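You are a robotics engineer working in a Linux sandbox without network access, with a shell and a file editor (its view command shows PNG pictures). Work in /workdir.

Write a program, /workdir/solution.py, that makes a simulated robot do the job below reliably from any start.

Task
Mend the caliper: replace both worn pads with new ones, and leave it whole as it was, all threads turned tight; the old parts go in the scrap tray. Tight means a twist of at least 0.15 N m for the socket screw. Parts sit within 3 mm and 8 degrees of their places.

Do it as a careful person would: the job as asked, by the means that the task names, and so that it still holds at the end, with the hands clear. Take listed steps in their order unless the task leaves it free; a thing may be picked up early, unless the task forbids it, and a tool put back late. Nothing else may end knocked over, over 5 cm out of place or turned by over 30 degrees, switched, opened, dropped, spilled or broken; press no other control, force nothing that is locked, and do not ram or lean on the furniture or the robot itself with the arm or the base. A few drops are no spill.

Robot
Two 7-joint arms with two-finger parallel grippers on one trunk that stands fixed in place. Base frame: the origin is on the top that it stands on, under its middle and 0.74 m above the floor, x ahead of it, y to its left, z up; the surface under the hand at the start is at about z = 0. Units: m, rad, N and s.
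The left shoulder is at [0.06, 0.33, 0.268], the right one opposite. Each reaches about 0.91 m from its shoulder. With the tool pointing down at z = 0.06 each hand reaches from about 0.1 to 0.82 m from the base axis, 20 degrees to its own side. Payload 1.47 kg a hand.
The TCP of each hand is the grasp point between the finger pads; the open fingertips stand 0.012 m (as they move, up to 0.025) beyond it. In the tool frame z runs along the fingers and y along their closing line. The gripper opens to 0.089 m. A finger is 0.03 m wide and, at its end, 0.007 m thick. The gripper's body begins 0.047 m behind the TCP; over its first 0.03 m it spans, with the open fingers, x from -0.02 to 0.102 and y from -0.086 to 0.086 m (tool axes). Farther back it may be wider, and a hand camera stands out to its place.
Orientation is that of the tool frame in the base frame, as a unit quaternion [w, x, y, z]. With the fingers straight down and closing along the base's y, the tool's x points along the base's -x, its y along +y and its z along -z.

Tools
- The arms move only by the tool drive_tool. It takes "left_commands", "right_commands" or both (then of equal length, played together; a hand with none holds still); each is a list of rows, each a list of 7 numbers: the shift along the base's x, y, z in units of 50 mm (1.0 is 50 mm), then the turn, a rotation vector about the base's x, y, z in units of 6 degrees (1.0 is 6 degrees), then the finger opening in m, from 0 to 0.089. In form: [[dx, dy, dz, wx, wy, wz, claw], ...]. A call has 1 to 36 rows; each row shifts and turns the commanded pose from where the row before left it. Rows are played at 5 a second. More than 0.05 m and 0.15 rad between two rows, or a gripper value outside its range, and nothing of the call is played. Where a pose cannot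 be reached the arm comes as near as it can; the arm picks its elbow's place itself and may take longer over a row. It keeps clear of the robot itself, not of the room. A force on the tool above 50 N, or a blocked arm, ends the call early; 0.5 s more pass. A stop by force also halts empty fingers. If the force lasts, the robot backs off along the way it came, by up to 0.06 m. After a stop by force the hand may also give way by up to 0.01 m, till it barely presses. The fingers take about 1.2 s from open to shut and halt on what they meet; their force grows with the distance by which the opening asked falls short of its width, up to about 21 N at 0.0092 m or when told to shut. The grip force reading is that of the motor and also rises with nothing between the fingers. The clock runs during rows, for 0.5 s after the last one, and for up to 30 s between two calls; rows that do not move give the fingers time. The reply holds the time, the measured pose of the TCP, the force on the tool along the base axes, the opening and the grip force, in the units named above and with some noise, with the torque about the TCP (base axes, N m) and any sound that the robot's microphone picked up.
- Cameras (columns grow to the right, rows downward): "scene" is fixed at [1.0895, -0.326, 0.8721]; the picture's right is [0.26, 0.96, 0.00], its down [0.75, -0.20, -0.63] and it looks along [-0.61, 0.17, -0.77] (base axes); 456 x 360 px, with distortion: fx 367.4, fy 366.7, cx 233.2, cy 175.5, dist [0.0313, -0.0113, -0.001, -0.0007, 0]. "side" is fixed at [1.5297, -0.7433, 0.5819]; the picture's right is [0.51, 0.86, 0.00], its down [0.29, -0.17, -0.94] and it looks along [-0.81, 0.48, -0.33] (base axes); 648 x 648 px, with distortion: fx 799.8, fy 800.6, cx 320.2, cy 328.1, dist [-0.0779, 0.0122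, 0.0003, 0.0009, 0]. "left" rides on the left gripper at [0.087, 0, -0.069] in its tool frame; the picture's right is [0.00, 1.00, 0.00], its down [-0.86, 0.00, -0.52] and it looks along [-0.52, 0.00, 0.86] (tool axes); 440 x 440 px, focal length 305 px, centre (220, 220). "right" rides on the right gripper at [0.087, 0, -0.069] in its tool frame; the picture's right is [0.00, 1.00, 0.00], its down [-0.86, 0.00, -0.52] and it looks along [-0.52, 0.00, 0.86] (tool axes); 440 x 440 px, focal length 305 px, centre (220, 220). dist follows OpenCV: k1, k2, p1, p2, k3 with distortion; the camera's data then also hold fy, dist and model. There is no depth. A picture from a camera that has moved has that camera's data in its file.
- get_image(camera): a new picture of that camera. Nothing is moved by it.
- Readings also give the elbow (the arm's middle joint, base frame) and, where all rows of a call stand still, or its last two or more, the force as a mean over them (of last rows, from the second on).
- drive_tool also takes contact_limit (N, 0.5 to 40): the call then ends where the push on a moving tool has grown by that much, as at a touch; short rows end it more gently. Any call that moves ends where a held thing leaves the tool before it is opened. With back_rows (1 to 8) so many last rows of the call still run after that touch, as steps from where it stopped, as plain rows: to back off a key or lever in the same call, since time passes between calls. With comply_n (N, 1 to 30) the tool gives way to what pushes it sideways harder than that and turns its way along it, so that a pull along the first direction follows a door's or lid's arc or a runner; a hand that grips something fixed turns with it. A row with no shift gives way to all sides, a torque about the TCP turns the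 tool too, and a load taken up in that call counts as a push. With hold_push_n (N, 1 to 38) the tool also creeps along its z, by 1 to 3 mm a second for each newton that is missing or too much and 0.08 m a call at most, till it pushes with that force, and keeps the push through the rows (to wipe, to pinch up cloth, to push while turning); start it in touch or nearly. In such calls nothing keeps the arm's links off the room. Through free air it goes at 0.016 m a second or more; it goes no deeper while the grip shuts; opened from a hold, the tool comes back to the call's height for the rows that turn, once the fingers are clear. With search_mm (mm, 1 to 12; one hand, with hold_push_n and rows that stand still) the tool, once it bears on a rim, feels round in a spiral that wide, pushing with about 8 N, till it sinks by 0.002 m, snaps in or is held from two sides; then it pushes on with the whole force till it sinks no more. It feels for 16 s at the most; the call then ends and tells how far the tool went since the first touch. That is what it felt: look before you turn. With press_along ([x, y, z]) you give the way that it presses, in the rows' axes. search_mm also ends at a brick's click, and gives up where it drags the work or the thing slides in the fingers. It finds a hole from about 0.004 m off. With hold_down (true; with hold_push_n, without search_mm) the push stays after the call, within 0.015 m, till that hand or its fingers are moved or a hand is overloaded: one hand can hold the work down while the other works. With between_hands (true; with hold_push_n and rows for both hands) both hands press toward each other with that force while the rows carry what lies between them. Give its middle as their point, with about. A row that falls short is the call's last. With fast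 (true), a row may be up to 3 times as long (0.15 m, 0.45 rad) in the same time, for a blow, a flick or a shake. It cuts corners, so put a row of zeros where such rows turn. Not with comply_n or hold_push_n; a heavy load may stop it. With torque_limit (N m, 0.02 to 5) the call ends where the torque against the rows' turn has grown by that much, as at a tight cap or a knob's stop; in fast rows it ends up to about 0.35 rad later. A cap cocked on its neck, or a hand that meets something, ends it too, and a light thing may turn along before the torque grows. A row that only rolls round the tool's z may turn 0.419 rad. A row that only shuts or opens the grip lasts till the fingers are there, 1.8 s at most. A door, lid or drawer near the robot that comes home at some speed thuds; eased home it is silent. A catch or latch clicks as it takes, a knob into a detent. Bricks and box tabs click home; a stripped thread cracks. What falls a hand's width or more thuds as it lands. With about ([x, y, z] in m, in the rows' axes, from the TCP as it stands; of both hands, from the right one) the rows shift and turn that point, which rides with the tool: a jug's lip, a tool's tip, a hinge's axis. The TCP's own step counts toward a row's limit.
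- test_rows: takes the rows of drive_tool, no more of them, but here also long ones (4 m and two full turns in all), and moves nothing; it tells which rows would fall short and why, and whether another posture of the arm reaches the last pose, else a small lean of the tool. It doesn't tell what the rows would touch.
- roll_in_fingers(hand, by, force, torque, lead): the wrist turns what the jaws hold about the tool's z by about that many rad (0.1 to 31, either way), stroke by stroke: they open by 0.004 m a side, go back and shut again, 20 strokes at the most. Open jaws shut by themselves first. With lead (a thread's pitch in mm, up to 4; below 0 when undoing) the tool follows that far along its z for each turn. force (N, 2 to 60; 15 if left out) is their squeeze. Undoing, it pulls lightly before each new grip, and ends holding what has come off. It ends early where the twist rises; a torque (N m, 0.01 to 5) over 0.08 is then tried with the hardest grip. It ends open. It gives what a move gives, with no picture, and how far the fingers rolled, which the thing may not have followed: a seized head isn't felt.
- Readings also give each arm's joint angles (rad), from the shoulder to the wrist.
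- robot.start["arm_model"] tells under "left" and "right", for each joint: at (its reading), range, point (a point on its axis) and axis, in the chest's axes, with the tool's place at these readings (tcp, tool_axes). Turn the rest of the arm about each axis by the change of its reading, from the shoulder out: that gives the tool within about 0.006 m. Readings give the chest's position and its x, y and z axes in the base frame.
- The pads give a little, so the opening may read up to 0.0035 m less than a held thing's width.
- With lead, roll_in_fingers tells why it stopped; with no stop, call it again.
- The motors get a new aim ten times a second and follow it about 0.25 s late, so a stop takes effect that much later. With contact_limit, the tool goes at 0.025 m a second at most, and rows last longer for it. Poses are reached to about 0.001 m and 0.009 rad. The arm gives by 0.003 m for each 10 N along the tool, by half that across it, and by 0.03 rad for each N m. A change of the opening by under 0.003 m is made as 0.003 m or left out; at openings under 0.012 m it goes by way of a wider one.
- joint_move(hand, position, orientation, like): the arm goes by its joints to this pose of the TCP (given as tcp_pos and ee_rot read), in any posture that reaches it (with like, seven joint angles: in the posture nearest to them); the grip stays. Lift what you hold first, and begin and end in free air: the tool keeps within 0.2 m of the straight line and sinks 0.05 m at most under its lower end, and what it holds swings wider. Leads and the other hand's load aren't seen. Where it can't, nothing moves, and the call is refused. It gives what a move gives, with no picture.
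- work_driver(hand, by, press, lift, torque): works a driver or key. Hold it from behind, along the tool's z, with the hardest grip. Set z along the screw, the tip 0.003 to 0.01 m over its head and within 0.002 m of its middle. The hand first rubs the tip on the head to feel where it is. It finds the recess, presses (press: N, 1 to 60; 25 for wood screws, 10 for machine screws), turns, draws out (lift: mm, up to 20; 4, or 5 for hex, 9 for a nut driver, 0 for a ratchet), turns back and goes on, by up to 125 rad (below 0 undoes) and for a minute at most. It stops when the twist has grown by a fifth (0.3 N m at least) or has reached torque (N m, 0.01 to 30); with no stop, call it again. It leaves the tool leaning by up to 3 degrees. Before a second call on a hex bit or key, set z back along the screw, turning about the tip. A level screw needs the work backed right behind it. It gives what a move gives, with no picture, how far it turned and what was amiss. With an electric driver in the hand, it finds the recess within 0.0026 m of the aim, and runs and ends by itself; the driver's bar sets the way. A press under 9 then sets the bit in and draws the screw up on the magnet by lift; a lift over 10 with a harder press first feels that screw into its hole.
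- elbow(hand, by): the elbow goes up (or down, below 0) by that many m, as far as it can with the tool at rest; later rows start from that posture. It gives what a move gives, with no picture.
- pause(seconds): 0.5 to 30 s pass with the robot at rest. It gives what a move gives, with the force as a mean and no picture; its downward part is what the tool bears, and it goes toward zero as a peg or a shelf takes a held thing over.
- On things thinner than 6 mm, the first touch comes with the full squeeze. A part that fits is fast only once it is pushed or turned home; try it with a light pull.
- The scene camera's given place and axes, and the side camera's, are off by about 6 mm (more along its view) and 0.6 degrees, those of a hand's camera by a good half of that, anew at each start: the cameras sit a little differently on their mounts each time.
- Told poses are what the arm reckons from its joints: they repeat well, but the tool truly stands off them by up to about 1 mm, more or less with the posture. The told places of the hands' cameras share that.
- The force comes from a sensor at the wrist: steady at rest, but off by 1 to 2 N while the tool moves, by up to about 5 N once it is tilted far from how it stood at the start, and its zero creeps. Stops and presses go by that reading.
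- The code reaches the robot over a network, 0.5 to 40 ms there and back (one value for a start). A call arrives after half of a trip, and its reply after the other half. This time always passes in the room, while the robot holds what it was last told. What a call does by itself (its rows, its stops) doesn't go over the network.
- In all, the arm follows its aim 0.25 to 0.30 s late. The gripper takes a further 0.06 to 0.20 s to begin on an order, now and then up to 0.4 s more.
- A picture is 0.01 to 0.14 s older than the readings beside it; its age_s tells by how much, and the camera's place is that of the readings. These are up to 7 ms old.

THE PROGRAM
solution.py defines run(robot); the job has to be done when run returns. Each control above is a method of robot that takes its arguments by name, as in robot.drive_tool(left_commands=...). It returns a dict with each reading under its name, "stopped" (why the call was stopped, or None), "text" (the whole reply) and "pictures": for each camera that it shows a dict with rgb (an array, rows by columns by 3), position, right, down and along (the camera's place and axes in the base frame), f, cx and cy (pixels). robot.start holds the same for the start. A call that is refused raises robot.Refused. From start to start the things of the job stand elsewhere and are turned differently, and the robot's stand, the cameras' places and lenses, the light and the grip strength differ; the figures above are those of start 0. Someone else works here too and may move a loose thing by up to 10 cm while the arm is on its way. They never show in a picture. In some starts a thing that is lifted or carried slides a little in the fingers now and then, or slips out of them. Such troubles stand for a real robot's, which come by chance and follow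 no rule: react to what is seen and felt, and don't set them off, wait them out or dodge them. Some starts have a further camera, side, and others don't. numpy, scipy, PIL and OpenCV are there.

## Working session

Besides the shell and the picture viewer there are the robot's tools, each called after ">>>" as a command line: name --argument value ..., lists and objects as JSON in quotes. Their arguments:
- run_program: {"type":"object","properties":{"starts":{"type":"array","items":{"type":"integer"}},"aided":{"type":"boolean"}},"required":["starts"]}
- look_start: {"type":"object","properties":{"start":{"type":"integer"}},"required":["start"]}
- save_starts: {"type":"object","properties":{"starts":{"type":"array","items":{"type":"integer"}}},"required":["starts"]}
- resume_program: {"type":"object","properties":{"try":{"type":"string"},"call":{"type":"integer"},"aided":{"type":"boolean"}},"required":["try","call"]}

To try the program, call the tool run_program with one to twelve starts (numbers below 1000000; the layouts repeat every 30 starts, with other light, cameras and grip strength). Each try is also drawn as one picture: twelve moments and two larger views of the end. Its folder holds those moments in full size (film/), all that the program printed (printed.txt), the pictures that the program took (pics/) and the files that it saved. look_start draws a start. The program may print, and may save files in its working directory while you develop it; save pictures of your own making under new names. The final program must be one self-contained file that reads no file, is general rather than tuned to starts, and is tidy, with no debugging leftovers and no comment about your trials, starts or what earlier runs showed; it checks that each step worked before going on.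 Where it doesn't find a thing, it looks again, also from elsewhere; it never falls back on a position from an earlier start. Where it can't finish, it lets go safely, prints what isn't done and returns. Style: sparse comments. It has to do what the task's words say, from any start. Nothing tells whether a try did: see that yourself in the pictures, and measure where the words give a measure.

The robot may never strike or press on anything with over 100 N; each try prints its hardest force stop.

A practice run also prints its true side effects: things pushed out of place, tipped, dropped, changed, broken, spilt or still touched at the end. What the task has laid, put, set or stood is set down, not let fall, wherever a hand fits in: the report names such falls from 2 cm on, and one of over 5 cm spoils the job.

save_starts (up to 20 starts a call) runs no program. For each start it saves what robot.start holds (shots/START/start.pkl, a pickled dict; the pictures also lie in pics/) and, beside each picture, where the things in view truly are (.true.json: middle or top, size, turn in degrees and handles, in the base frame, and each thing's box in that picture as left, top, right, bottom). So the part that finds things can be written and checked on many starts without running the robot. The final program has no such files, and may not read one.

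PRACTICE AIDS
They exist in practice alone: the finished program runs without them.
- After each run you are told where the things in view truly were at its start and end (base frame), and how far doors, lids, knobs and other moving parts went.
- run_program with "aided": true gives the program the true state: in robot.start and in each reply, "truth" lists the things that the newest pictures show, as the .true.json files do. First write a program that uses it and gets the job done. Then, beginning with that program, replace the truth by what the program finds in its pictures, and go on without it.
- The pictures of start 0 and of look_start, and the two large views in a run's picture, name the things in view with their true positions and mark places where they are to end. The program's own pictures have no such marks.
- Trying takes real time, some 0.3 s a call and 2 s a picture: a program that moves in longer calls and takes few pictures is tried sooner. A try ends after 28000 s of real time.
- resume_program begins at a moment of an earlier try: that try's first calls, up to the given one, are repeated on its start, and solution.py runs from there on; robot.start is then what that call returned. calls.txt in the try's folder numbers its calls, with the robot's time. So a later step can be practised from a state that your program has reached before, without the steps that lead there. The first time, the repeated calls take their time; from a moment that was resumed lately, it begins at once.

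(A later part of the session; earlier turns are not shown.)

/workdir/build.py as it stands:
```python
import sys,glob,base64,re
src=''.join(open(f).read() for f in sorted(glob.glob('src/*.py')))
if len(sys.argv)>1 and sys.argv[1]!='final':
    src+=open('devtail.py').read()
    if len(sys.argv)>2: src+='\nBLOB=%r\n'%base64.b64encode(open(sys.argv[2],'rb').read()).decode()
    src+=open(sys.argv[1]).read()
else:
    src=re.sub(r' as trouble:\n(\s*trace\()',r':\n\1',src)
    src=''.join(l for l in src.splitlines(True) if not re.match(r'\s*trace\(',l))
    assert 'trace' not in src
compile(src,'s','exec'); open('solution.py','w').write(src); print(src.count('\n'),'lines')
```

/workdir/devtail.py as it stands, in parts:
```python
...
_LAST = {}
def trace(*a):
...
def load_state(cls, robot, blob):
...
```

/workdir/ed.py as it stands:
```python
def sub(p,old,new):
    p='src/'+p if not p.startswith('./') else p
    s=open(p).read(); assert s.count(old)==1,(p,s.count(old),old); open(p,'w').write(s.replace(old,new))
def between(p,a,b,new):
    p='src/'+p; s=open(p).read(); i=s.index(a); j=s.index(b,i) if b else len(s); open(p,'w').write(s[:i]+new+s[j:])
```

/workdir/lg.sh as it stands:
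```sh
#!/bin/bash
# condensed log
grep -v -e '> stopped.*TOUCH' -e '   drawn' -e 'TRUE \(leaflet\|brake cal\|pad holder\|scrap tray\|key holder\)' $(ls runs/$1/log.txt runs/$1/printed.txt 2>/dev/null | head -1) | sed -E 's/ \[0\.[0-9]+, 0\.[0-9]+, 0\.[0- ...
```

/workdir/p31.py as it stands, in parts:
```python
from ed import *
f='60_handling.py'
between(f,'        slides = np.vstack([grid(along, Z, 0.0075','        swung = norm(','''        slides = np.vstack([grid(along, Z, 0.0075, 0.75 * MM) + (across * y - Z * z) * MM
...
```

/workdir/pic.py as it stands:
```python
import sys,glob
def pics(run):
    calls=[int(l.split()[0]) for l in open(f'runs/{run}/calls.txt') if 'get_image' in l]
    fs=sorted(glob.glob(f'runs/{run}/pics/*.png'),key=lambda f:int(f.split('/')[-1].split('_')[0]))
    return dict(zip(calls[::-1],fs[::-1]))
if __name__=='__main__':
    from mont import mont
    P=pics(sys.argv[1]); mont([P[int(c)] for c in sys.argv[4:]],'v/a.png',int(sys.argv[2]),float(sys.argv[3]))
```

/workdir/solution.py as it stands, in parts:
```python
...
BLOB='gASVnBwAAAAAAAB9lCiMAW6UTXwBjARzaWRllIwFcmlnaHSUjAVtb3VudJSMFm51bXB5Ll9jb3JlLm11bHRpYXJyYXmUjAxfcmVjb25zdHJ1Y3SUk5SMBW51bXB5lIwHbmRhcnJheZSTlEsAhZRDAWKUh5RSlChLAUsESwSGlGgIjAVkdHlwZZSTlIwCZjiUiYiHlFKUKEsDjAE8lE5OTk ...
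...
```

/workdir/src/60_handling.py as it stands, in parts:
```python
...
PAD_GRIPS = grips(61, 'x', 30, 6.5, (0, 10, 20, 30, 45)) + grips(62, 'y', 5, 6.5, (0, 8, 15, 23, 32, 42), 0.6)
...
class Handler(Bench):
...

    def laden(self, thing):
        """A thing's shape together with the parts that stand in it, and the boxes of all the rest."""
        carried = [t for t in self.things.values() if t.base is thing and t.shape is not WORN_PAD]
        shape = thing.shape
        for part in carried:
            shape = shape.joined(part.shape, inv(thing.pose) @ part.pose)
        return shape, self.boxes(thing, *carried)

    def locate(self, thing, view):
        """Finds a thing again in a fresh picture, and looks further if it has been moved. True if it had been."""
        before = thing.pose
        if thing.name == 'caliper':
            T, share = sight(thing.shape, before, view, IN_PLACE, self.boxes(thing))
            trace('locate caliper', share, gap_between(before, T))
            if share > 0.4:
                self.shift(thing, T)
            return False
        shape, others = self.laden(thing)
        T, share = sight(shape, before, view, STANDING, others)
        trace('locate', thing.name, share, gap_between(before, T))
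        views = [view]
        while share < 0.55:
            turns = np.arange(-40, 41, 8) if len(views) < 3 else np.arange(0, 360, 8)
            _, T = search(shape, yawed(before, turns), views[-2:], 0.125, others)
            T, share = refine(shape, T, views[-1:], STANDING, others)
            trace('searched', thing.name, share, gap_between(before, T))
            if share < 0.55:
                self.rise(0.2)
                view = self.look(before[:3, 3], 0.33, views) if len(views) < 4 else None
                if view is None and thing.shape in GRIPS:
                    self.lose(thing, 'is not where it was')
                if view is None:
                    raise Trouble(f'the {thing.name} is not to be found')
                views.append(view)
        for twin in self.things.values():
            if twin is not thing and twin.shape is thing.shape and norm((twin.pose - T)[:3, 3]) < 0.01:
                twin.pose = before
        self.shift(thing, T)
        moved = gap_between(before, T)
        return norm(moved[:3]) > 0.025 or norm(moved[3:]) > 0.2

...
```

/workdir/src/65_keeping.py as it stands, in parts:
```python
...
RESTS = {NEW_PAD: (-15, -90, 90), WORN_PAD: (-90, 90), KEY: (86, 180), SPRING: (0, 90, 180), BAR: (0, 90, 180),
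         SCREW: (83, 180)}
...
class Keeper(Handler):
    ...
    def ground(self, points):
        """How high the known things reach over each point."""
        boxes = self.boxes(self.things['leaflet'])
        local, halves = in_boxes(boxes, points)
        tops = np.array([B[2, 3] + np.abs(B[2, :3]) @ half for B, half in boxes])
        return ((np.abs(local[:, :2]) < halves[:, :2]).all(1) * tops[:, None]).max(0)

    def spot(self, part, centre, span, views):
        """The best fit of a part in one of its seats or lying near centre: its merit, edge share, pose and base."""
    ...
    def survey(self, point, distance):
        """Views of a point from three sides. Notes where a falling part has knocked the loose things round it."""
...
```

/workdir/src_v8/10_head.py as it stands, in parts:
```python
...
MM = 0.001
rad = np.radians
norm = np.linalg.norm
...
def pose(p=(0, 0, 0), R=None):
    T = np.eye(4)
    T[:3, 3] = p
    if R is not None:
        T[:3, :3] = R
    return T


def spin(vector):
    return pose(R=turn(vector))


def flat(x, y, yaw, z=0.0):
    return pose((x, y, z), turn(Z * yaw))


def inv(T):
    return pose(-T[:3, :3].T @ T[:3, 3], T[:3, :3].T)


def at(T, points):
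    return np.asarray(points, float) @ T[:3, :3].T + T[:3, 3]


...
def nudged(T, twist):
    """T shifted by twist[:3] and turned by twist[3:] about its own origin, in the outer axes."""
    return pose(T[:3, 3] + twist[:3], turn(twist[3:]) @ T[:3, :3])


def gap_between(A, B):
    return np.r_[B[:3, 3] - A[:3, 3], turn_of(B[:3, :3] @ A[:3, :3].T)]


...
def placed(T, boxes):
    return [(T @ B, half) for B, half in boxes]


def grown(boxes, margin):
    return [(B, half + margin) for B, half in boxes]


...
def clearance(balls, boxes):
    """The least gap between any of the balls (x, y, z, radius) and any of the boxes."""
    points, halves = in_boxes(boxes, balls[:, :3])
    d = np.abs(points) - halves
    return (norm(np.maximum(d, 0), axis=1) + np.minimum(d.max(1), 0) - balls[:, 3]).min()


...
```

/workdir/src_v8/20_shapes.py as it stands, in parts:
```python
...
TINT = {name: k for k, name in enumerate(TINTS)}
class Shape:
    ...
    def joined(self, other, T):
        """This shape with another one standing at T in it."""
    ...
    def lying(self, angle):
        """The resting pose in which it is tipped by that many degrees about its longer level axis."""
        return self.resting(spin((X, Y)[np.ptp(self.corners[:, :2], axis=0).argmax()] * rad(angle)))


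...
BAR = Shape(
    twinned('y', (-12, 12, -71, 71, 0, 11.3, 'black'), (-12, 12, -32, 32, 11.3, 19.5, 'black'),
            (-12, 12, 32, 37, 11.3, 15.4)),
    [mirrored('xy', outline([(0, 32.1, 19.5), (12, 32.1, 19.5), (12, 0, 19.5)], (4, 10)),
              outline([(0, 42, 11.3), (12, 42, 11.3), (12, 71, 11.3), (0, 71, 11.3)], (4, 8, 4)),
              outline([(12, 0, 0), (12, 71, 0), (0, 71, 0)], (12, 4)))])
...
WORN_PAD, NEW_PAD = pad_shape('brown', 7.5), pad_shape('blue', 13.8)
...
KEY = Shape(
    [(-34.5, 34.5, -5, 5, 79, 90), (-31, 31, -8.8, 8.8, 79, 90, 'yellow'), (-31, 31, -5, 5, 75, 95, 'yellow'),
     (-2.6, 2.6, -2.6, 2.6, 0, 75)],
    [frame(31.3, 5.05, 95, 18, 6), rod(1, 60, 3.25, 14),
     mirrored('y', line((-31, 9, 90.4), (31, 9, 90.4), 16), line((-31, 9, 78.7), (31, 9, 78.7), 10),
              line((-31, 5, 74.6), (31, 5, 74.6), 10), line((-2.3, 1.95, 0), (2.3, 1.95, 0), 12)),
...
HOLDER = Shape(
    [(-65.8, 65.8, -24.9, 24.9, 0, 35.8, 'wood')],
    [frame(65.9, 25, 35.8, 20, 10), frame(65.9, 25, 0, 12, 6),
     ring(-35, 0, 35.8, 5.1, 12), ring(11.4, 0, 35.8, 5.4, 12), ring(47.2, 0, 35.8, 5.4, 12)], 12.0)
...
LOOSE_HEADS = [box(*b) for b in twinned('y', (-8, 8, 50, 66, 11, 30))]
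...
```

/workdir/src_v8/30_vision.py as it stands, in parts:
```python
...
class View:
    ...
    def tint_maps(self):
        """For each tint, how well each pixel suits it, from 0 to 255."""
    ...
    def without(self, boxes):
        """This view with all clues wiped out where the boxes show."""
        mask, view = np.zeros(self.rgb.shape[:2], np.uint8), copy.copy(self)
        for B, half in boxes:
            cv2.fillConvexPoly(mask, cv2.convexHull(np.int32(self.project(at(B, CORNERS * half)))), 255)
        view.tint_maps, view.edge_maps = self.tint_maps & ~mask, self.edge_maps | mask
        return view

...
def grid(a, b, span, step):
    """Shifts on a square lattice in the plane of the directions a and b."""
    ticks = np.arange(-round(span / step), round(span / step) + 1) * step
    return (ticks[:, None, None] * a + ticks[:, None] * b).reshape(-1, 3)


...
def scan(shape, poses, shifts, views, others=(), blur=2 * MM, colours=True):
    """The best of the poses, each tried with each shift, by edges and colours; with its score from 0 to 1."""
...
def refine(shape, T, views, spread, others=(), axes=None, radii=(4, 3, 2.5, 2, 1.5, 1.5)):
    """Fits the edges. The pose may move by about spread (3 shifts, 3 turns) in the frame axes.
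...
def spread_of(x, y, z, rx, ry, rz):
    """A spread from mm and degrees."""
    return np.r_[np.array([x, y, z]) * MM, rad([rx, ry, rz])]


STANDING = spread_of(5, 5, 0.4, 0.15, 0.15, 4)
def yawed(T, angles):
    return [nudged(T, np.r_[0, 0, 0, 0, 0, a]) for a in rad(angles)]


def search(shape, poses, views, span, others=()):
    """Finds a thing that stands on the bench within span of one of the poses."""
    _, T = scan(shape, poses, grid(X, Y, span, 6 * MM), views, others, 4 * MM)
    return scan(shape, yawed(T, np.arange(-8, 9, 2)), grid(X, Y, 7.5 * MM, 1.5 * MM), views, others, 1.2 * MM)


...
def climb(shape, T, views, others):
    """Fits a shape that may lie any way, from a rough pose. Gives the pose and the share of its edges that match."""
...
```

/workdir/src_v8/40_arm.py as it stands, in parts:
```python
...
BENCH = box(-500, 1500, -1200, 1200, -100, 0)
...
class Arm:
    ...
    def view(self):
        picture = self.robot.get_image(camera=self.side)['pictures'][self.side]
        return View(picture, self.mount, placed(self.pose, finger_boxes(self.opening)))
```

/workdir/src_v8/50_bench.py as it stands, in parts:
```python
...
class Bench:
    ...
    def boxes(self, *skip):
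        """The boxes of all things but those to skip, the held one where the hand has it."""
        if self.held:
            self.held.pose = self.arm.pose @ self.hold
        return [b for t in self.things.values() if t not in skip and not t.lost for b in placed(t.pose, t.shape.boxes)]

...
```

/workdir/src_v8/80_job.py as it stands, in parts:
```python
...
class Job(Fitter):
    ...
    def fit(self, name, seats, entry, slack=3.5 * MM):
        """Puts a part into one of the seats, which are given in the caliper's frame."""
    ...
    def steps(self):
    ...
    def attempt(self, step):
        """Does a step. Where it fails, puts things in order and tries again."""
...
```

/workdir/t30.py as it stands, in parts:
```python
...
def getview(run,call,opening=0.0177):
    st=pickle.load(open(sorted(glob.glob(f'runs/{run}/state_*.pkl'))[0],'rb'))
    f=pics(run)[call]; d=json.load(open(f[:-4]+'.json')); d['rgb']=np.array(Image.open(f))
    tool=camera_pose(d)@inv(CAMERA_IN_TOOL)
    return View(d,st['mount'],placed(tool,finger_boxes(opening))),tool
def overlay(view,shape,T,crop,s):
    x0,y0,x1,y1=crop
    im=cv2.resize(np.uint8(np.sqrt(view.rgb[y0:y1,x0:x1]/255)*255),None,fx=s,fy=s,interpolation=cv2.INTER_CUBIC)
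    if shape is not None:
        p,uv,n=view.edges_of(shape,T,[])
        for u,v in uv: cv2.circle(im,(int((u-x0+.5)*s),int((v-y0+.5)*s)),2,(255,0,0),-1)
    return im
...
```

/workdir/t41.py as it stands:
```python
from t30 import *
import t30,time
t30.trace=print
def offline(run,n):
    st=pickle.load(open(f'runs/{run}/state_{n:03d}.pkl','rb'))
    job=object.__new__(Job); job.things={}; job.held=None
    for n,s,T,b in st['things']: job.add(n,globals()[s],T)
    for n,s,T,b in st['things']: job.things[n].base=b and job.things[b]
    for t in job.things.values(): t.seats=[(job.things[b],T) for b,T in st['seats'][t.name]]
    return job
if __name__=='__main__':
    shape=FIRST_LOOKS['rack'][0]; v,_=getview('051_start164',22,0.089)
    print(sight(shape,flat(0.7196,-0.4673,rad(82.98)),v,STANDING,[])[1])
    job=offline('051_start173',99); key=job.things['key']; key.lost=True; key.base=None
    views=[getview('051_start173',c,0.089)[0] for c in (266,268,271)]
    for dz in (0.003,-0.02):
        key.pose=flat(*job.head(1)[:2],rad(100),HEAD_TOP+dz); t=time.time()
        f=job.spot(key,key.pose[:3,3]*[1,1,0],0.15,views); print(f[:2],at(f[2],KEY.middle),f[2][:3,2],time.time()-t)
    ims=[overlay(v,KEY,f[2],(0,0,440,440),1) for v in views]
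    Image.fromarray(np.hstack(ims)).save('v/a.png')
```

>>> resume_program --try "061_start191" --call 380

```text
start 191: the program ran to its end; ended at 1333 s after 325 calls; force stops 0; side effects: none; picture: runs/062_start191/film.png
truly, at the start (base frame, m): new brake pad middle [0.791, -0.253, 0.04], turned 135.0 degrees; pad spring middle [0.583, -0.124, 0.099], turned 135.0 degrees; new brake pad middle [0.756, -0.287, 0.04], turned 135.0 degrees; pad spring middle [0.549, -0.158, 0.099], turned 135.0 degrees; retaining bar middle [0.566, -0.141, 0.119], turned 135.0 degrees; socket screw middle [0.607, -0.1, 0.114], turned 135.0 degrees; socket screw middle [0.525, -0.182, 0.114], turned 135.0 degrees; worn pad middle [0.582, -0.125, 0.072], turned 135.0 degrees; worn pad middle [0.55, -0.157, 0.072], turned -45.0 degrees; scrap tray top [0.248, 0.05, 0.004], turned 102.0 degrees; leaflet middle [0.362, -0.462, 0.133], turned 126.0 degrees; hex key middle [0.702, -0.408, 0.054], turned -105.0 degrees; scrap tray middle [0.248, 0.05, 0.015], turned 102.0 degrees; key holder middle [0.669, -0.399, 0.018], turned 165.0 degrees; brake caliper middle [0.566, -0.141, 0.072], turned 135.0 degrees
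truly, at the end (base frame, m): new brake pad middle [0.58, -0.128, 0.072], turned 135.0 degrees; pad spring middle [0.584, -0.125, 0.099], turned 135.0 degrees; new brake pad middle [0.553, -0.155, 0.072], turned -45.0 degrees; pad spring middle [0.55, -0.158, 0.099], turned 135.0 degrees; retaining bar middle [0.567, -0.141, 0.119], turned 135.0 degrees; socket screw middle [0.607, -0.1, 0.114], turned 24.0 degrees; socket screw middle [0.525, -0.182, 0.114], turned 146.0 degrees; worn pad middle [0.278, 0.057, 0.009], turned -78.0 degrees; worn pad middle [0.206, 0.041, 0.009], turned 102.0 degrees; scrap tray top [0.248, 0.05, 0.004], turned 102.0 degrees; hex key middle [0.701, -0.409, 0.054], turned -106.0 degrees; key holder middle [0.668, -0.4, 0.018], turned 164.0 degrees; pad holder middle [0.774, -0.269, 0.013], turned 135.0 degrees; brake caliper middle [0.566, -0.141, 0.072], turned 135.0 degrees; leaflet middle [0.362, -0.462, 0.133], turned 126.0 degrees
[389 740s] TROUBLE the new pad 2 has slipped out of the fingers
ALL DONE
```

```bash
cd /workdir && cat > e12.py <<'EOF'
def run(robot):
    job, tag = load_state(Job, robot, BLOB); arm = job.arm; _LAST['n'] = 390
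    arm.aim = arm.pose; arm.claw = 0
    p = job.things['new pad 2']; p.lost = True; p.base = None; p.pose = arm.pose @ inv(PAD_GRIPS[0].tool)
    job.attempt(job.recover)
    name, step = job.steps()[tag]; job.attempt(step); print('DONE')
EOF
python3 build.py e12.py runs/061_start191/state_380.pkl
```

```text
2014 lines
```

>>> resume_program --try "061_start191" --call 390

```text
start 191: the program crashed; ended at 1406 s after 310 calls; force stops 0; side effects: none; picture: runs/063_start191/film.png
truly, at the start (base frame, m): new brake pad middle [0.791, -0.253, 0.04], turned 135.0 degrees; pad spring middle [0.583, -0.124, 0.099], turned 135.0 degrees; new brake pad middle [0.756, -0.287, 0.04], turned 135.0 degrees; pad spring middle [0.549, -0.158, 0.099], turned 135.0 degrees; retaining bar middle [0.566, -0.141, 0.119], turned 135.0 degrees; socket screw middle [0.607, -0.1, 0.114], turned 135.0 degrees; socket screw middle [0.525, -0.182, 0.114], turned 135.0 degrees; worn pad middle [0.582, -0.125, 0.072], turned 135.0 degrees; worn pad middle [0.55, -0.157, 0.072], turned -45.0 degrees; scrap tray top [0.248, 0.05, 0.004], turned 102.0 degrees; leaflet middle [0.362, -0.462, 0.133], turned 126.0 degrees; hex key middle [0.702, -0.408, 0.054], turned -105.0 degrees; scrap tray middle [0.248, 0.05, 0.015], turned 102.0 degrees; key holder middle [0.669, -0.399, 0.018], turned 165.0 degrees; brake caliper middle [0.566, -0.141, 0.072], turned 135.0 degrees
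truly, at the end (base frame, m): new brake pad middle [0.58, -0.127, 0.072], turned 135.0 degrees; pad spring middle [0.467, -0.282, 0.009], turned 105.0 degrees; new brake pad middle [0.569, -0.138, 0.094], turned -45.0 degrees; pad spring middle [0.386, -0.201, 0.009], turned 105.0 degrees; retaining bar middle [0.346, -0.101, 0.01], turned 135.0 degrees; socket screw middle [0.387, -0.06, 0.014], turned 52.0 degrees; socket screw middle [0.305, -0.142, 0.014], turned 168.0 degrees; worn pad middle [0.278, 0.057, 0.009], turned -78.0 degrees; worn pad middle [0.206, 0.041, 0.009], turned 102.0 degrees; scrap tray top [0.248, 0.05, 0.004], turned 102.0 degrees; brake caliper middle [0.566, -0.141, 0.072], turned 135.0 degrees; pad holder middle [0.774, -0.269, 0.013], turned 135.0 degrees; hex key middle [0.702, -0.41, 0.054], turned -106.0 degrees; key holder middle [0.668, -0.4, 0.018], turned 164.0 degrees
[452 871s] TROUBLE the new pad 2 is lost
Traceback (most recent call last):
  File "solution.py", line 2013, in run
    job.attempt(job.recover)
    ~~~~~~~~~~~^^^^^^^^^^^^^
  File "solution.py", line 1906, in attempt
    self.recover()
    ~~~~~~~~~~~~^^
  File "solution.py", line 1560, in recover
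    self.restore(part)
    ~~~~~~~~~~~~^^^^^^
  File "solution.py", line 1547, in restore
    self.hunt(part)
    ~~~~~~~~~^^^^^^
  File "solution.py", line 1529, in hunt
    raise Trouble(f'the {part.name} is lost')
<run_path>.Trouble: the new pad 2 is lost
```

```bash
cd /workdir && ./lg.sh 063_start191 200 | grep -v -e travel -e settle | head -60
```

```text
[392 747s] <drive_tool> heard: thud
[398 756s] spot new pad 2 [(0.0, 0.0), (0.19, 0.13), (0.56, 0.21), (0.36, 0.24), (0.61, 0.43), (0.24, 0.17), (0.61, 0.4)]
[404 768s] spot new pad 2 [(0.0, 0.0), (0.74, 0.54), (0.36, 0.14), (0.57, 0.38), (0.27, 0.19), (0.31, 0.28), (0.47, 0.4)]
[410 780s] spot new pad 2 [(0.0, 0.0), (0.6, 0.4), (0.42, 0.19), (0.13, 0.08), (0.29, 0.25), (0.28, 0.17)]
[416 791s] spot new pad 2 [(0.0, 0.0), (0.25, 0.17), (0.41, 0.22), (0.27, 0.19), (0.37, 0.26), (0.54, 0.27), (0.64, 0.47)]
[422 803s] spot new pad 2 [(0.0, 0.0), (0.3, 0.21), (0.31, 0.23), (0.38, 0.25), (0.27, 0.17), (0.5, 0.33)]
[428 815s] spot new pad 2 [(0.0, 0.0), (0.47, 0.33), (0.35, 0.23), (0.35, 0.23), (0.05, 0.0)]
[434 828s] spot new pad 2 [(0.0, 0.0), (0.2, 0.14), (0.47, 0.3), (0.36, 0.25), (0.79, 0.69), (0.15, 0.1), (0.62, 0.59), (0.05, 0.0)]
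[440 841s] spot new pad 2 [(0.0, 0.0), (0.32, 0.22), (0.19, 0.25), (0.34, 0.32), (0.36, 0.36), (0.3, 0.33), (0.05, 0.0)]
[440 841s] hunt new pad 2 0.3618 0.3608 None [0.2118 0.0403 0.022 ] [[-0.24, 0.97, -0.0], [0.0, 0.0, 1.0], [0.97, 0.24, -0.0]]
[446 857s] spot new pad 2 [(0.0, 0.0), (0.39, 0.28), (0.74, 0.5)]
[452 871s] spot new pad 2 [(0.0, 0.0), (0.22, 0.15), (0.31, 0.21), (0.27, 0.19), (0.25, 0.2)]
[452 871s] TROUBLE the new pad 2 is lost
[460 890s] spot new pad 2 [(0.0, 0.0), (0.2, 0.13), (0.15, 0.1), (0.53, 0.39), (0.51, 0.39), (0.6, 0.39)]
[466 904s] spot new pad 2 [(0.0, 0.0), (0.55, 0.38), (0.39, 0.19), (0.19, 0.13), (0.49, 0.45), (0.05, 0.0)]
[472 918s] spot new pad 2 [(0.0, 0.0), (0.67, 0.49), (0.35, 0.15), (0.21, 0.11), (0.19, 0.25), (0.23, 0.15), (0.26, 0.24), (0.0, 0.11), (0.4, 0.27)]
[478 934s] spot new pad 2 [(0.0, 0.0), (0.56, 0.37), (0.42, 0.23), (0.37, 0.26), (0.31, 0.31), (0.28, 0.19), (0.31, 0.29), (0.4, 0.25)]
[484 945s] spot new pad 2 [(0.0, 0.0), (0.22, 0.16), (0.35, 0.27), (0.29, 0.3), (0.52, 0.49), (0.7, 0.44), (0.36, 0.35), (0.56, 0.37)]
[490 957s] spot new pad 2 [(0.0, 0.0), (0.48, 0.34), (0.33, 0.35), (0.39, 0.28), (0.36, 0.24), (0.38, 0.39), (0.67, 0.6), (0.05, 0.0)]
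[496 972s] spot new pad 2 [(0.0, 0.0), (0.24, 0.17), (0.31, 0.23), (0.36, 0.24), (0.77, 0.67), (0.15, 0.1), (0.59, 0.58), (0.52, 0.28), (0.05, 0.0)]
[502 984s] spot new pad 2 [(0.0, 0.0), (0.31, 0.25), (0.37, 0.39), (0.43, 0.4), (0.52, 0.48), (0.47, 0.43), (0.05, 0.0)]
[502 984s] hunt new pad 2 0.5155 0.4774 None [0.2121 0.0403 0.0229] [[-0.21, 0.98, 0.0], [-0.0, -0.0, 1.0], [0.98, 0.21, 0.0]]
[508 996s] spot new pad 2 [(0.0, 0.0), (0.22, 0.14), (0.19, 0.12), (0.55, 0.37)]
[514 1010s] spot new pad 2 [(0.0, 0.0), (0.24, 0.18), (0.3, 0.21), (0.26, 0.18), (0.4, 0.35)]
[514 1010s] TROUBLE the new pad 2 is lost
[522 1025s] spot new pad 2 [(0.0, 0.0), (0.22, 0.15), (0.4, 0.29), (0.63, 0.49), (0.51, 0.39), (0.59, 0.39)]
[528 1039s] spot new pad 2 [(0.0, 0.0), (0.59, 0.42), (0.4, 0.21), (0.23, 0.17), (0.34, 0.31), (0.05, 0.0)]
[534 1051s] spot new pad 2 [(0.0, 0.0), (0.63, 0.45), (0.34, 0.11), (0.18, 0.1), (0.27, 0.29), (0.14, 0.08), (0.24, 0.23), (-0.01, 0.12), (0.41, 0.27)]
[540 1065s] spot new pad 2 [(0.0, 0.0), (0.52, 0.36), (0.44, 0.25), (0.35, 0.25), (0.28, 0.28), (0.27, 0.18), (0.19, 0.25), (0.38, 0.36), (0.38, 0.27)]
[546 1076s] spot new pad 2 [(0.0, 0.0), (0.22, 0.16), (0.33, 0.26), (0.29, 0.29), (0.51, 0.48), (0.43, 0.21), (0.34, 0.33), (0.59, 0.39)]
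[552 1090s] spot new pad 2 [(0.0, 0.0), (0.47, 0.33), (0.23, 0.27), (0.4, 0.29), (0.38, 0.25), (0.69, 0.62), (0.05, 0.0)]
[558 1105s] spot new pad 2 [(0.0, 0.0), (0.2, 0.13), (0.46, 0.3), (0.37, 0.25), (0.8, 0.7), (0.14, 0.08), (0.43, 0.43), (0.72, 0.43), (0.05, 0.0)]
[564 1118s] spot new pad 2 [(0.0, 0.0), (0.21, 0.16), (0.25, 0.28), (0.42, 0.4), (0.51, 0.49), (0.47, 0.43), (0.15, 0.26), (0.05, 0.0)]
[564 1118s] hunt new pad 2 0.5142 0.4856 None [0.2122 0.0404 0.0227] [[-0.21, 0.98, 0.0], [-0.0, -0.0, 1.0], [0.98, 0.21, 0.0]]
[570 1128s] spot new pad 2 [(0.0, 0.0), (0.33, 0.37), (0.19, 0.12), (0.19, 0.14), (0.43, 0.44), (0.53, 0.34)]
[576 1142s] spot new pad 2 [(0.0, 0.0), (0.22, 0.17), (0.3, 0.21), (0.21, 0.14), (0.27, 0.22)]
[576 1142s] TROUBLE the new pad 2 is lost
[584 1157s] spot new pad 2 [(0.0, 0.0), (0.2, 0.14), (0.38, 0.28), (0.63, 0.49), (0.12, 0.08), (0.5, 0.39), (0.62, 0.41)]
[590 1170s] spot new pad 2 [(0.0, 0.0), (0.6, 0.45), (0.38, 0.2), (0.12, 0.08), (0.05, 0.0)]
[596 1183s] spot new pad 2 [(0.0, 0.0), (0.51, 0.35), (0.34, 0.14), (0.2, 0.12), (0.16, 0.22), (0.18, 0.11), (0.25, 0.23), (0.41, 0.28)]
[602 1194s] spot new pad 2 [(0.0, 0.0), (0.22, 0.16), (0.41, 0.22), (0.65, 0.48)]
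[608 1207s] spot new pad 2 [(0.0, 0.0), (0.26, 0.19), (0.37, 0.24), (0.33, 0.22), (0.31, 0.2), (0.48, 0.31)]
[614 1220s] spot new pad 2 [(0.0, 0.0), (0.51, 0.35), (0.38, 0.41), (0.34, 0.23), (0.35, 0.23), (0.66, 0.59), (0.05, 0.0)]
[620 1234s] spot new pad 2 [(0.0, 0.0), (0.25, 0.18), (0.45, 0.28), (0.35, 0.23), (0.83, 0.73), (0.15, 0.1), (0.23, 0.28), (0.62, 0.48), (0.05, 0.0)]
[626 1246s] spot new pad 2 [(0.0, 0.0), (0.14, 0.1), (0.31, 0.34), (0.41, 0.39), (0.48, 0.45), (0.5, 0.46), (0.05, 0.0)]
[626 1246s] hunt new pad 2 0.4969 0.4588 None [ 0.2662 -0.0212 0.0308] [[0.98, 0.21, 0.01], [-0.18, 0.87, -0.47], [-0.11, 0.45, 0.88]]
[632 1259s] spot new pad 2 [(0.0, 0.0), (0.22, 0.16), (0.18, 0.14), (0.53, 0.35)]
[638 1274s] spot new pad 2 [(0.0, 0.0), (0.22, 0.17), (0.19, 0.13), (0.26, 0.17), (0.37, 0.32)]
[638 1274s] TROUBLE the new pad 2 is lost
[646 1290s] spot new pad 2 [(0.0, 0.0), (0.22, 0.16), (0.15, 0.09), (0.65, 0.49), (0.16, 0.1), (0.52, 0.42), (0.63, 0.41)]
[652 1303s] spot new pad 2 [(0.0, 0.0), (0.61, 0.44), (0.39, 0.2), (0.34, 0.24), (0.2, 0.14), (0.5, 0.45), (0.05, 0.0)]
[658 1316s] spot new pad 2 [(0.0, 0.0), (0.32, 0.11), (0.21, 0.12), (0.26, 0.28), (0.18, 0.1), (0.25, 0.24), (0.15, 0.23), (0.42, 0.29)]
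[664 1331s] spot new pad 2 [(0.0, 0.0), (0.47, 0.31), (0.44, 0.25), (0.35, 0.24), (0.3, 0.3), (0.25, 0.17), (0.24, 0.26), (0.3, 0.29), (0.34, 0.25)]
[670 1342s] spot new pad 2 [(0.0, 0.0), (0.26, 0.19), (0.33, 0.26), (0.29, 0.29), (0.48, 0.45), (0.62, 0.35), (0.3, 0.3), (0.54, 0.36)]
[676 1354s] spot new pad 2 [(0.0, 0.0), (0.49, 0.34), (0.19, 0.25), (0.33, 0.22), (0.37, 0.24), (0.67, 0.61), (0.75, 0.66), (0.25, 0.33), (0.05, 0.0)]
[682 1370s] spot new pad 2 [(0.0, 0.0), (0.79, 0.56), (0.28, 0.22), (0.39, 0.27), (0.77, 0.69), (0.16, 0.1), (0.52, 0.52), (0.65, 0.37), (0.05, 0.0)]
[688 1382s] spot new pad 2 [(0.0, 0.0), (0.47, 0.31), (0.28, 0.31), (0.17, 0.12), (0.71, 0.62), (0.22, 0.15), (0.38, 0.4), (0.21, 0.28), (0.05, 0.0)]
[688 1382s] hunt new pad 2 0.7148 0.6215 None [0.2796 0.0559 0.0109] [[0.21, -0.98, 0.0], [0.0, -0.0, -1.0], [0.98, 0.21, -0.0]]
[694 1392s] spot new pad 2 [(0.0, 0.0), (0.2, 0.13), (0.19, 0.11), (0.52, 0.34)]
[700 1406s] spot new pad 2 [(0.0, 0.0), (0.21, 0.15), (0.32, 0.22), (0.25, 0.16), (0.37, 0.32)]
```

```bash
cd /workdir && head -12 runs/063_start191/calls.txt | tail -4; grep -c . runs/063_start191/calls.txt; python3 pic.py 063_start191 3 1 394 396 398
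```

```text
9 12.2 s get_image
10 14.3 s drive_tool
11 14.3 s get_image
12 16.5 s drive_tool
700
```

View /workdir/v/a.png

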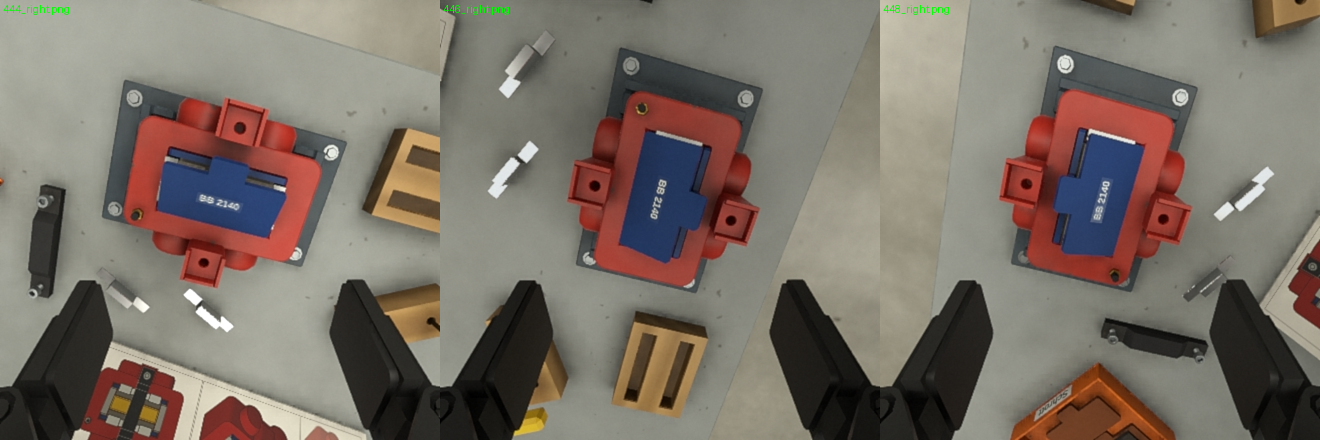

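```bash
cd /workdir && cat > t44.py <<'EOF'
from t41 import *
np.set_printoptions(precision=3,suppress=True,linewidth=200)
ims=[]
for run,calls,c in (('063_start191',(394,396,398),(0.55,-0.16,0)),):
    job=offline('061_start191',380); p=job.things['new pad 2']; p.lost=True; p.base=None
    os.system(f'cp runs/061_start191/state_380.pkl runs/{run}/') if (os:=__import__('os')) else 0
    views=[getview(run,k,0.089)[0] for k in calls]
    p.pose=flat(c[0],c[1],rad(-45),0.11); t=time.time()
    f=job.spot(p,np.array(c),0.15,views); print(f[:2],at(f[2],p.shape.middle),f[2][:3,2],time.time()-t)
    others=job.boxes()
    for a in (-90,-70,-60):
        T=flat(0.569,-0.138,rad(-45),0.094)@spin(X*rad(a))@pose(-NEW_PAD.middle)
        T,s=climb(NEW_PAD,T,views,others); print(a,s,at(T,NEW_PAD.middle),T[:3,2],scan(NEW_PAD,[T],np.zeros((1,3)),views,others,MM)[0])
        tw=[v.without(grown(placed(job.things['new pad 1'].pose,NEW_PAD.boxes),MM)) for v in views]
        print(scan(NEW_PAD,[T],np.zeros((1,3)),tw,others,MM)[0], clearance(np.c_[at(T, NEW_PAD.edges[:, :3]), np.zeros(len(NEW_PAD.edges))],others))
    ims+=[overlay(v,NEW_PAD,T,(0,0,440,440),1) for v in views]
    m=[np.dstack([v.tint_maps[TINT['blue']]]*3) for v in tw]
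Image.fromarray(np.vstack([np.hstack(ims),np.hstack(m)])).save('v/a.png')
EOF
python3 t44.py
```

```text
spot new pad 2 [(0.0, 0.0), (0.2, 0.14), (0.2, 0.14), (0.87, 0.6), (0.23, 0.16), (0.6, 0.33), (0.6, 0.33), (0.61, 0.4)]
(np.float64(0.8687102144067735), np.float64(0.602112676056338)) [ 0.558 -0.15   0.08 ] [-0.705 -0.71   0.   ] 5.971313953399658
-90 0.7870813397129187 [ 0.569 -0.139  0.094] [0.626 0.636 0.451] 0.7745829346359417
0.5091743623056719 -0.00014293031113915338
-70 0.7966507177033493 [ 0.569 -0.139  0.094] [0.627 0.635 0.451] 0.773959816143077
0.5097585185881583 -0.00011120995164448427
-60 0.7918660287081339 [ 0.569 -0.139  0.094] [0.627 0.635 0.451] 0.7748442824168872
0.5106813779441259 -0.00012195779123274969
```

View /workdir/v/a.png

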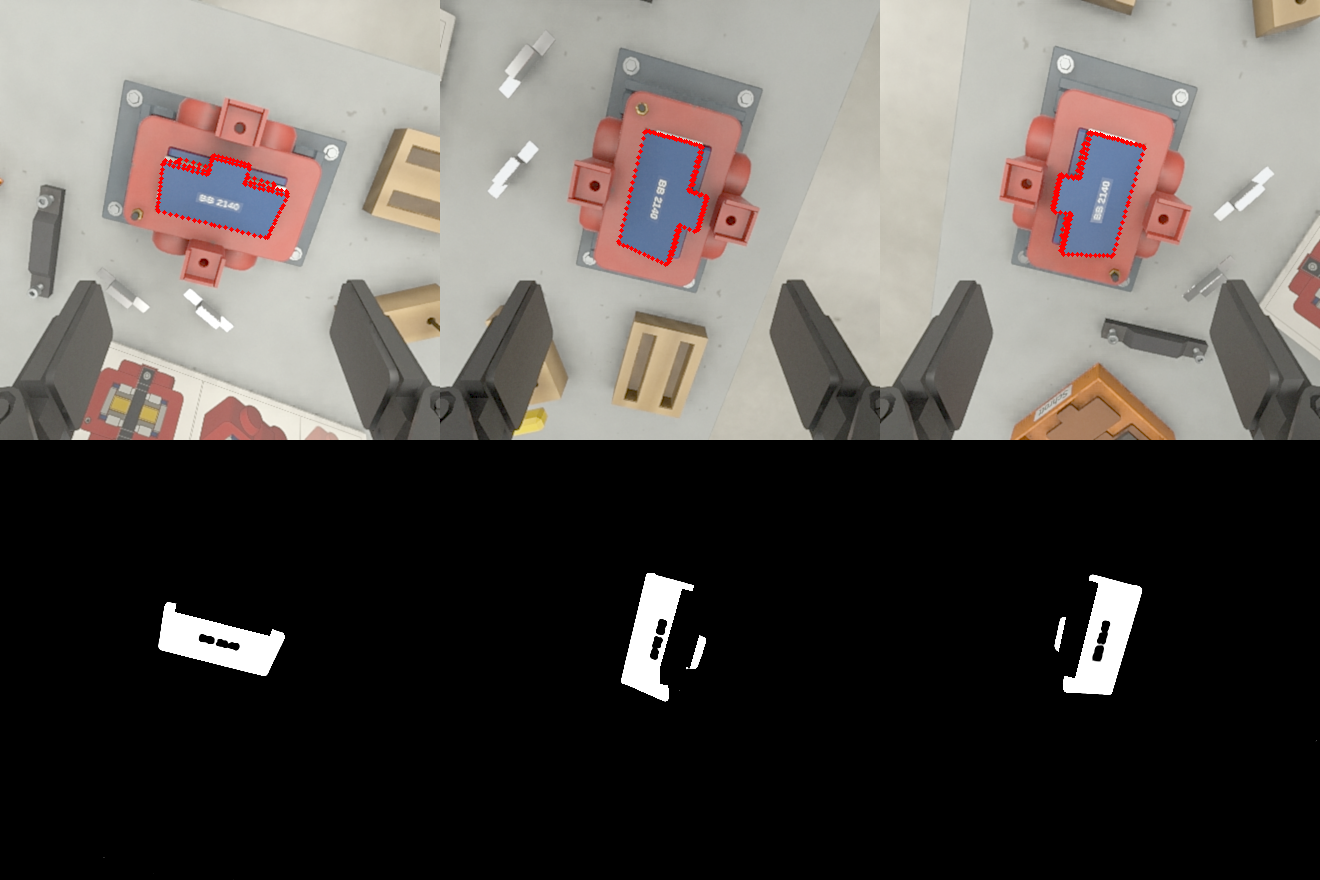

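```bash
cd /workdir && cat > p32.py <<'EOF'
from ed import *
f='65_keeping.py'
between(f,'    def spot(','    def survey(','''    def spot(self, part, centre, span, views):
        """The best fit of a part in one of its seats or lying near centre: its merit, edge share, pose and base."""
        shape, others = part.shape, self.boxes()
        props = others + placed(self.things['bar'].pose, LOOSE_HEADS) * (shape is not BAR)
        twins = [b for t in self.things.values() if t.shape is shape and not t.lost for b in placed(t.pose, shape.boxes)]
        single = [view.without(grown(twins, MM)) for view in views]
        bare = [view.without(grown(others, 2 * MM)) for view in views]
        shifts = grid(X, Y, span, 0.006)
        shifts[:, 2] = self.ground(centre + shifts)
        starts, fits = [], [(0, 0, part.pose, None)]

        def note(T, share, level, base=None):
            points = np.c_[at(T, shape.edges[:, :3]), np.zeros(len(shape.edges))]
            if base or clearance(points, others + [BENCH]) > -0.003 and (level or clearance(points, props) < 0.006):
                score = scan(shape, [T], np.zeros((1, 3)), single, others, MM)[0]
                fits.append((score + share + 0.05 * bool(base) - 0.2 * (not level), share, T, base))

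        for base, seat in part.seats:
            note(*refine(shape, base.pose @ seat, views, spread_of(1.5, 1.5, 0.7, 2, 0.7, 1.5), others), True, base)
        for angle, on_bench in itertools.product(RESTS[shape], (True, False)):
            some = shifts[(shifts[:, 2] == 0) == on_bench]
            if len(some):
                poses = [T @ shape.lying(angle) for T in yawed(pose(centre), np.arange(0, 360, 12))]
                starts.append(scan(shape, poses, some, bare if on_bench else single, blur=4 * MM))
                _, T = search(shape, starts[-1][1:], single, 0.006, others)
                note(*refine(shape, T, views, STANDING, others), on_bench)
        if max(fit[0] for fit in fits) < 1.25:
            middle = pose(at(max(starts, key=lambda start: start[0])[1], shape.middle))
            poses = [T @ pose(R=shape.lying(angle)[:3, :3]) @ pose(-shape.middle)
                     for T in yawed(middle, np.arange(0, 360, 15)) for angle in range(0, 360, 24)]
            cube = np.vstack([grid(X, Y, 0.024, 0.006) + Z * z * MM for z in (-18, -9, 0, 9)])
            starts += [scan(shape, poses, cube, some, blur=4 * MM) for some in [single, views][:1 + bool(twins)]]
        if norm((part.pose[:3, 3] - centre)[:2]) < 0.1:
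            leans = [nudged(T, np.r_[0, 0, 0, lean]) for lean in grid(X, Y, 0.4, 0.2) if norm(lean) < 0.45
                     for T in yawed(part.pose, np.arange(0, 180, 15) if shape is KEY else (0, -15, 15))]
            falls = np.outer(np.arange(-0.03, part.pose[2, 3] + 0.003, 0.003), -Z)
            starts += [scan(shape, poses, falls, single, others, 4 * MM) for poses in ([part.pose], leans)]
        for _, start in starts:
            note(*climb(shape, start, views, others), False)
        trace('spot', part.name, [(round(float(f[0]), 2), round(float(f[1]), 2)) for f in fits])
        return max(fits, key=lambda fit: fit[0])

''')
EOF
python3 p32.py; cat > t44.py <<'EOF'
from t41 import *
np.set_printoptions(precision=3,suppress=True,linewidth=200)
ims=[]
for run,calls,c in (('063_start191',(394,396,398),(0.55,-0.16,0)),('063_start191',(456,458,460),(0.55,-0.16,0)),('061_start191',(394,396,398),(0.6,-0.2,0)),('061_start191',(406,408,410),(0.6,-0.38,0))):
    job=offline('061_start191',380); p=job.things['new pad 2']; p.lost=True; p.base=None
    views=[getview(run,k,0.089)[0] for k in calls]
    it=iter(views); job.look=lambda *a: next(it)
    job.survey(np.array(c),0.3)
    p.pose=flat(c[0],c[1],rad(-45),0.11); t=time.time()
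    f=job.spot(p,np.array(c),0.15,views); print(f[:2],at(f[2],p.shape.middle),f[2][:3,2],time.time()-t)
EOF
python3 t44.py
```

```text
spot new pad 2 [(0.0, 0.0), (0.61, 0.4), (0.2, 0.14), (0.2, 0.14), (0.87, 0.6), (0.23, 0.16), (1.1, 0.79), (0.6, 0.33), (0.6, 0.33)]
(np.float64(1.1008077098624465), np.float64(0.7918660287081339)) [ 0.569 -0.139  0.094] [0.628 0.635 0.451] 7.872307062149048
spot new pad 2 [(0.0, 0.0), (0.58, 0.38), (0.23, 0.16), (0.12, 0.09), (0.53, 0.4), (0.15, 0.1), (1.12, 0.8), (1.08, 0.77)]
(np.float64(1.118468773603073), np.float64(0.8018433179723502)) [ 0.569 -0.138  0.093] [0.629 0.639 0.442] 8.226553201675415
spot new pad 2 [(0.0, 0.0), (0.42, 0.27), (0.54, 0.13)]
(np.float64(0.5446300157407177), np.float64(0.13024282560706402)) [ 0.632 -0.332  0.032] [-0.171  0.195  0.966] 7.111873626708984
survey holder 0.1328 0.5291338582677165 [ 0.003 -0.015  0.    -0.001 -0.002 -0.042]
spot new pad 2 [(0.0, 0.0), (0.37, 0.24), (0.44, 0.2), (0.59, 0.32), (0.3, 0.22)]
(np.float64(0.5882701480652035), np.float64(0.31592689295039167)) [ 0.645 -0.367  0.044] [-0.999  0.054 -0.   ] 6.5708441734313965
```

```bash
cd /workdir && cat > t45.py <<'EOF'
from t41 import *
np.set_printoptions(precision=3,suppress=True,linewidth=200)
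for calls in ((406,408,410),(412,414,416),(394,396,398)):
    job=offline('061_start191',380); p=job.things['new pad 2']; p.lost=True; p.base=None
    views=[getview('061_start191',k,0.089)[0] for k in calls]
    h=job.things['holder']; shape,others=job.laden(h)
    for s in (shape,HOLDER):
        sc,T=search(s,yawed(h.pose,np.arange(-64,65,8)),views,0.1,others); T,b=refine(s,T,views,STANDING,others); print(sc,b,gap_between(h.pose,T))
        T=flat(0.673,-0.439,rad(-169)); T,b=refine(s,T,views,STANDING,others); print('  true',scan(s,[T],np.zeros((1,3)),views,others,4*MM)[0],scan(s,[T],np.zeros((1,3)),views,others,4*MM,False)[0],b,gap_between(h.pose,T))
EOF
python3 t45.py
```

```text
0.511828673783169 0.5291338582677165 [ 0.003 -0.015  0.    -0.001 -0.002 -0.042]
  true 0.5679417066676642 0.47960047568044356 0.5136436597110754 [ 0.005 -0.039  0.001  0.    -0.003  0.468]
0.620125453140181 0.8369905956112853 [ 0.005 -0.039  0.    -0.001 -0.     0.467]
  true 0.7595163013430088 0.8319604791746549 0.8307210031347962 [ 0.005 -0.039  0.     0.    -0.004  0.468]
0.5342115786520958 0.5041736227045075 [ 0.005 -0.04  -0.     0.001 -0.005  0.471]
  true 0.6171393296302105 0.5346687104966905 0.5025125628140703 [ 0.006 -0.04  -0.    -0.    -0.005  0.471]
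0.6668653682986825 0.8187311178247734 [ 0.005 -0.04  -0.    -0.    -0.002  0.47 ]
  true 0.7924517781189071 0.8385306112136615 0.8090909090909091 [ 0.005 -0.04  -0.     0.    -0.005  0.471]
0.6661535800193881 0.7972972972972973 [ 0.006 -0.04   0.    -0.002  0.     0.473]
  true 0.7656732262606827 0.7741272073043021 0.7959183673469388 [ 0.006 -0.04   0.    -0.    -0.004  0.475]
0.6957939827118422 0.8769230769230769 [ 0.006 -0.04   0.    -0.002  0.     0.472]
  true 0.8227056180398296 0.8427248001098633 0.8769230769230769 [ 0.006 -0.04   0.    -0.001 -0.004  0.475]
```

```bash
cd /workdir && cat > p33.py <<'EOF'
from ed import *
f='60_handling.py'
between(f,'    def laden(','    def locate(','')
sub(f,'''        shape, others = self.laden(thing)
''','''        carried = [t for t in self.things.values() if t.base is thing and t.shape is not WORN_PAD]
        shape, others = thing.shape, self.boxes(thing, *carried)
        for part in carried:
            shape = shape.joined(part.shape, inv(before) @ part.pose)
''')
sub(f,'''                views.append(view)
        for twin''','''                views.append(view)
                shape = thing.shape if len(views) > 2 else shape
        for twin''')
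sub(f,'''np.arange(-40, 41, 8) if len(views) < 3 else''','''np.arange(-40, 41, 8) if len(views) < 4 else''')
f='65_keeping.py'
sub(f,'''            shape, others = self.laden(thing)
''','''            shape, others = thing.shape, self.boxes(thing)
''')
sub(f,'''        for base, seat in part.seats:
            note(*refine(shape, base.pose @ seat, views, spread_of(1.5, 1.5, 0.7, 2, 0.7, 1.5), others), True, base)
''','''        for base, seat in part.seats:
            poses = yawed(base.pose @ seat, np.arange(-90, 90, 3) if shape is KEY else [0])
            _, T = scan(shape, poses, grid(X, Y, MM, MM), views, others)
            note(*refine(shape, T, views, spread_of(1.5, 1.5, 0.7, 2, 0.7, 1.5), others), True, base)
''')
EOF
python3 p33.py; python3 t44.py; cat th.sh; sed -n 1,80p $(grep -o 'e[0-9]*\.py' th.sh | head -1)
```

```text
spot new pad 2 [(0.0, 0.0), (0.52, 0.31), (0.2, 0.14), (0.2, 0.14), (0.87, 0.6), (0.23, 0.16), (1.1, 0.79), (0.6, 0.33), (0.6, 0.33)]
(np.float64(1.1008077098624465), np.float64(0.7918660287081339)) [ 0.569 -0.139  0.094] [0.628 0.635 0.451] 7.46611475944519
spot new pad 2 [(0.0, 0.0), (0.57, 0.37), (0.23, 0.16), (0.12, 0.09), (0.53, 0.4), (0.15, 0.1), (1.12, 0.8), (1.08, 0.77)]
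(np.float64(1.118468773603073), np.float64(0.8018433179723502)) [ 0.569 -0.138  0.093] [0.629 0.639 0.442] 7.571291923522949
spot new pad 2 [(0.0, 0.0), (0.4, 0.25), (0.54, 0.13)]
(np.float64(0.5446300157407177), np.float64(0.13024282560706402)) [ 0.632 -0.332  0.032] [-0.171  0.195  0.966] 7.354271650314331
survey holder 0.14184397163120568 0.8614232209737828 [ 0.005 -0.039  0.    -0.001  0.     0.469]
spot new pad 2 [(0.0, 0.0), (0.36, 0.23), (0.8, 0.27), (0.52, 0.52), (1.69, 0.91), (1.07, 0.42), (0.24, 0.18), (1.49, 0.91), (1.23, 0.74)]
(np.float64(1.6894218942132708), np.float64(0.9115479115479116)) [ 0.645 -0.355  0.008] [-0.998  0.055 -0.   ] 6.259236097335815
#!/bin/bash
# th.sh state.pkl SEED "names"
( echo "SEED = $2; NAMES = $3; XMAX = ${4:-0.75}"; cat e8.py ) > e_tmp.py
if [ "$1" = - ]; then python3 build.py e_tmp.py; else python3 build.py e_tmp.py $1; fi
def throw(job, part, rng):
    arm = job.arm; src = part.pose[:3, 3].copy()
    dst = job.things['caliper' if part.root().name != 'caliper' else 'tray' if part.shape is WORN_PAD else 'rack'].pose[:3, 3]
    if part.shape is KEY: job.take_key()
    else: job.take(part, lambda: [(0, part.pose)])
    for _ in range(200):
        a = rng.uniform(0, 6.3); p = src + (dst - src) * rng.uniform(0, 1) + rng.uniform(0.03, 0.2) * np.array([np.cos(a), np.sin(a), 0])
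        p[2] = rng.uniform(0.13, 0.24)
        T = pose(p) @ spin(Z * rng.uniform(0, 6.3)) @ DOWN @ spin(Y * rng.uniform(-0.5, 0.9)) @ spin(X * rng.uniform(-0.5, 0.5))
        q = arm.posture(T)
        if p[0] < XMAX and q is not None and job.room([q], 0.089, True) > 0.02 and job.route(T, arm.opening): break
    job.travel(T)
    trace('FORCED DROP', part.name, p)
    arm.grip(OPEN); arm.grip(0); arm.opening = 0
    job.check_hold()
def run(robot):
    if 'BLOB' in globals(): job, tag = load_state(Job, robot, BLOB)
    else:
        job = Job(Spy(robot)); job.attempt(job.prepare); save_state(job, 0)
    rng = np.random.default_rng(SEED); res = []
    for name in NAMES:
        part = job.things[name]; t0 = _LAST.get('t', 0); thrown = []
        def step():
            if not thrown:
                thrown.append(1); throw(job, part, rng)
            if part.shape is KEY: job.return_key()
            elif part.shape is WORN_PAD: job.scrap(name)
            elif not (part.base or upright(part.pose)): raise Trouble('not upright')
        try:
            job.attempt(step); res.append((name, 'OK', round(_LAST['t'] - t0))); save_state(job, 0)
        except Exception:
            print(traceback.format_exc()[-600:]); res.append((name, 'FAIL')); job.arm.view(); job.fixed_views()
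            if job.held or part.shape is KEY: break
            del job.things[name]
            NAMES[:] = [n if n != name else next(m for m in NAMES if m in job.things) for n in NAMES] if any(m in job.things for m in NAMES) else []
    print(res)
```

```bash
cd /workdir && sed -i "s/_LAST\['n'\] = 390/_LAST['n'] = 392/" e12.py && python3 build.py e12.py runs/061_start191/state_380.pkl
```

```text
2018 lines
```

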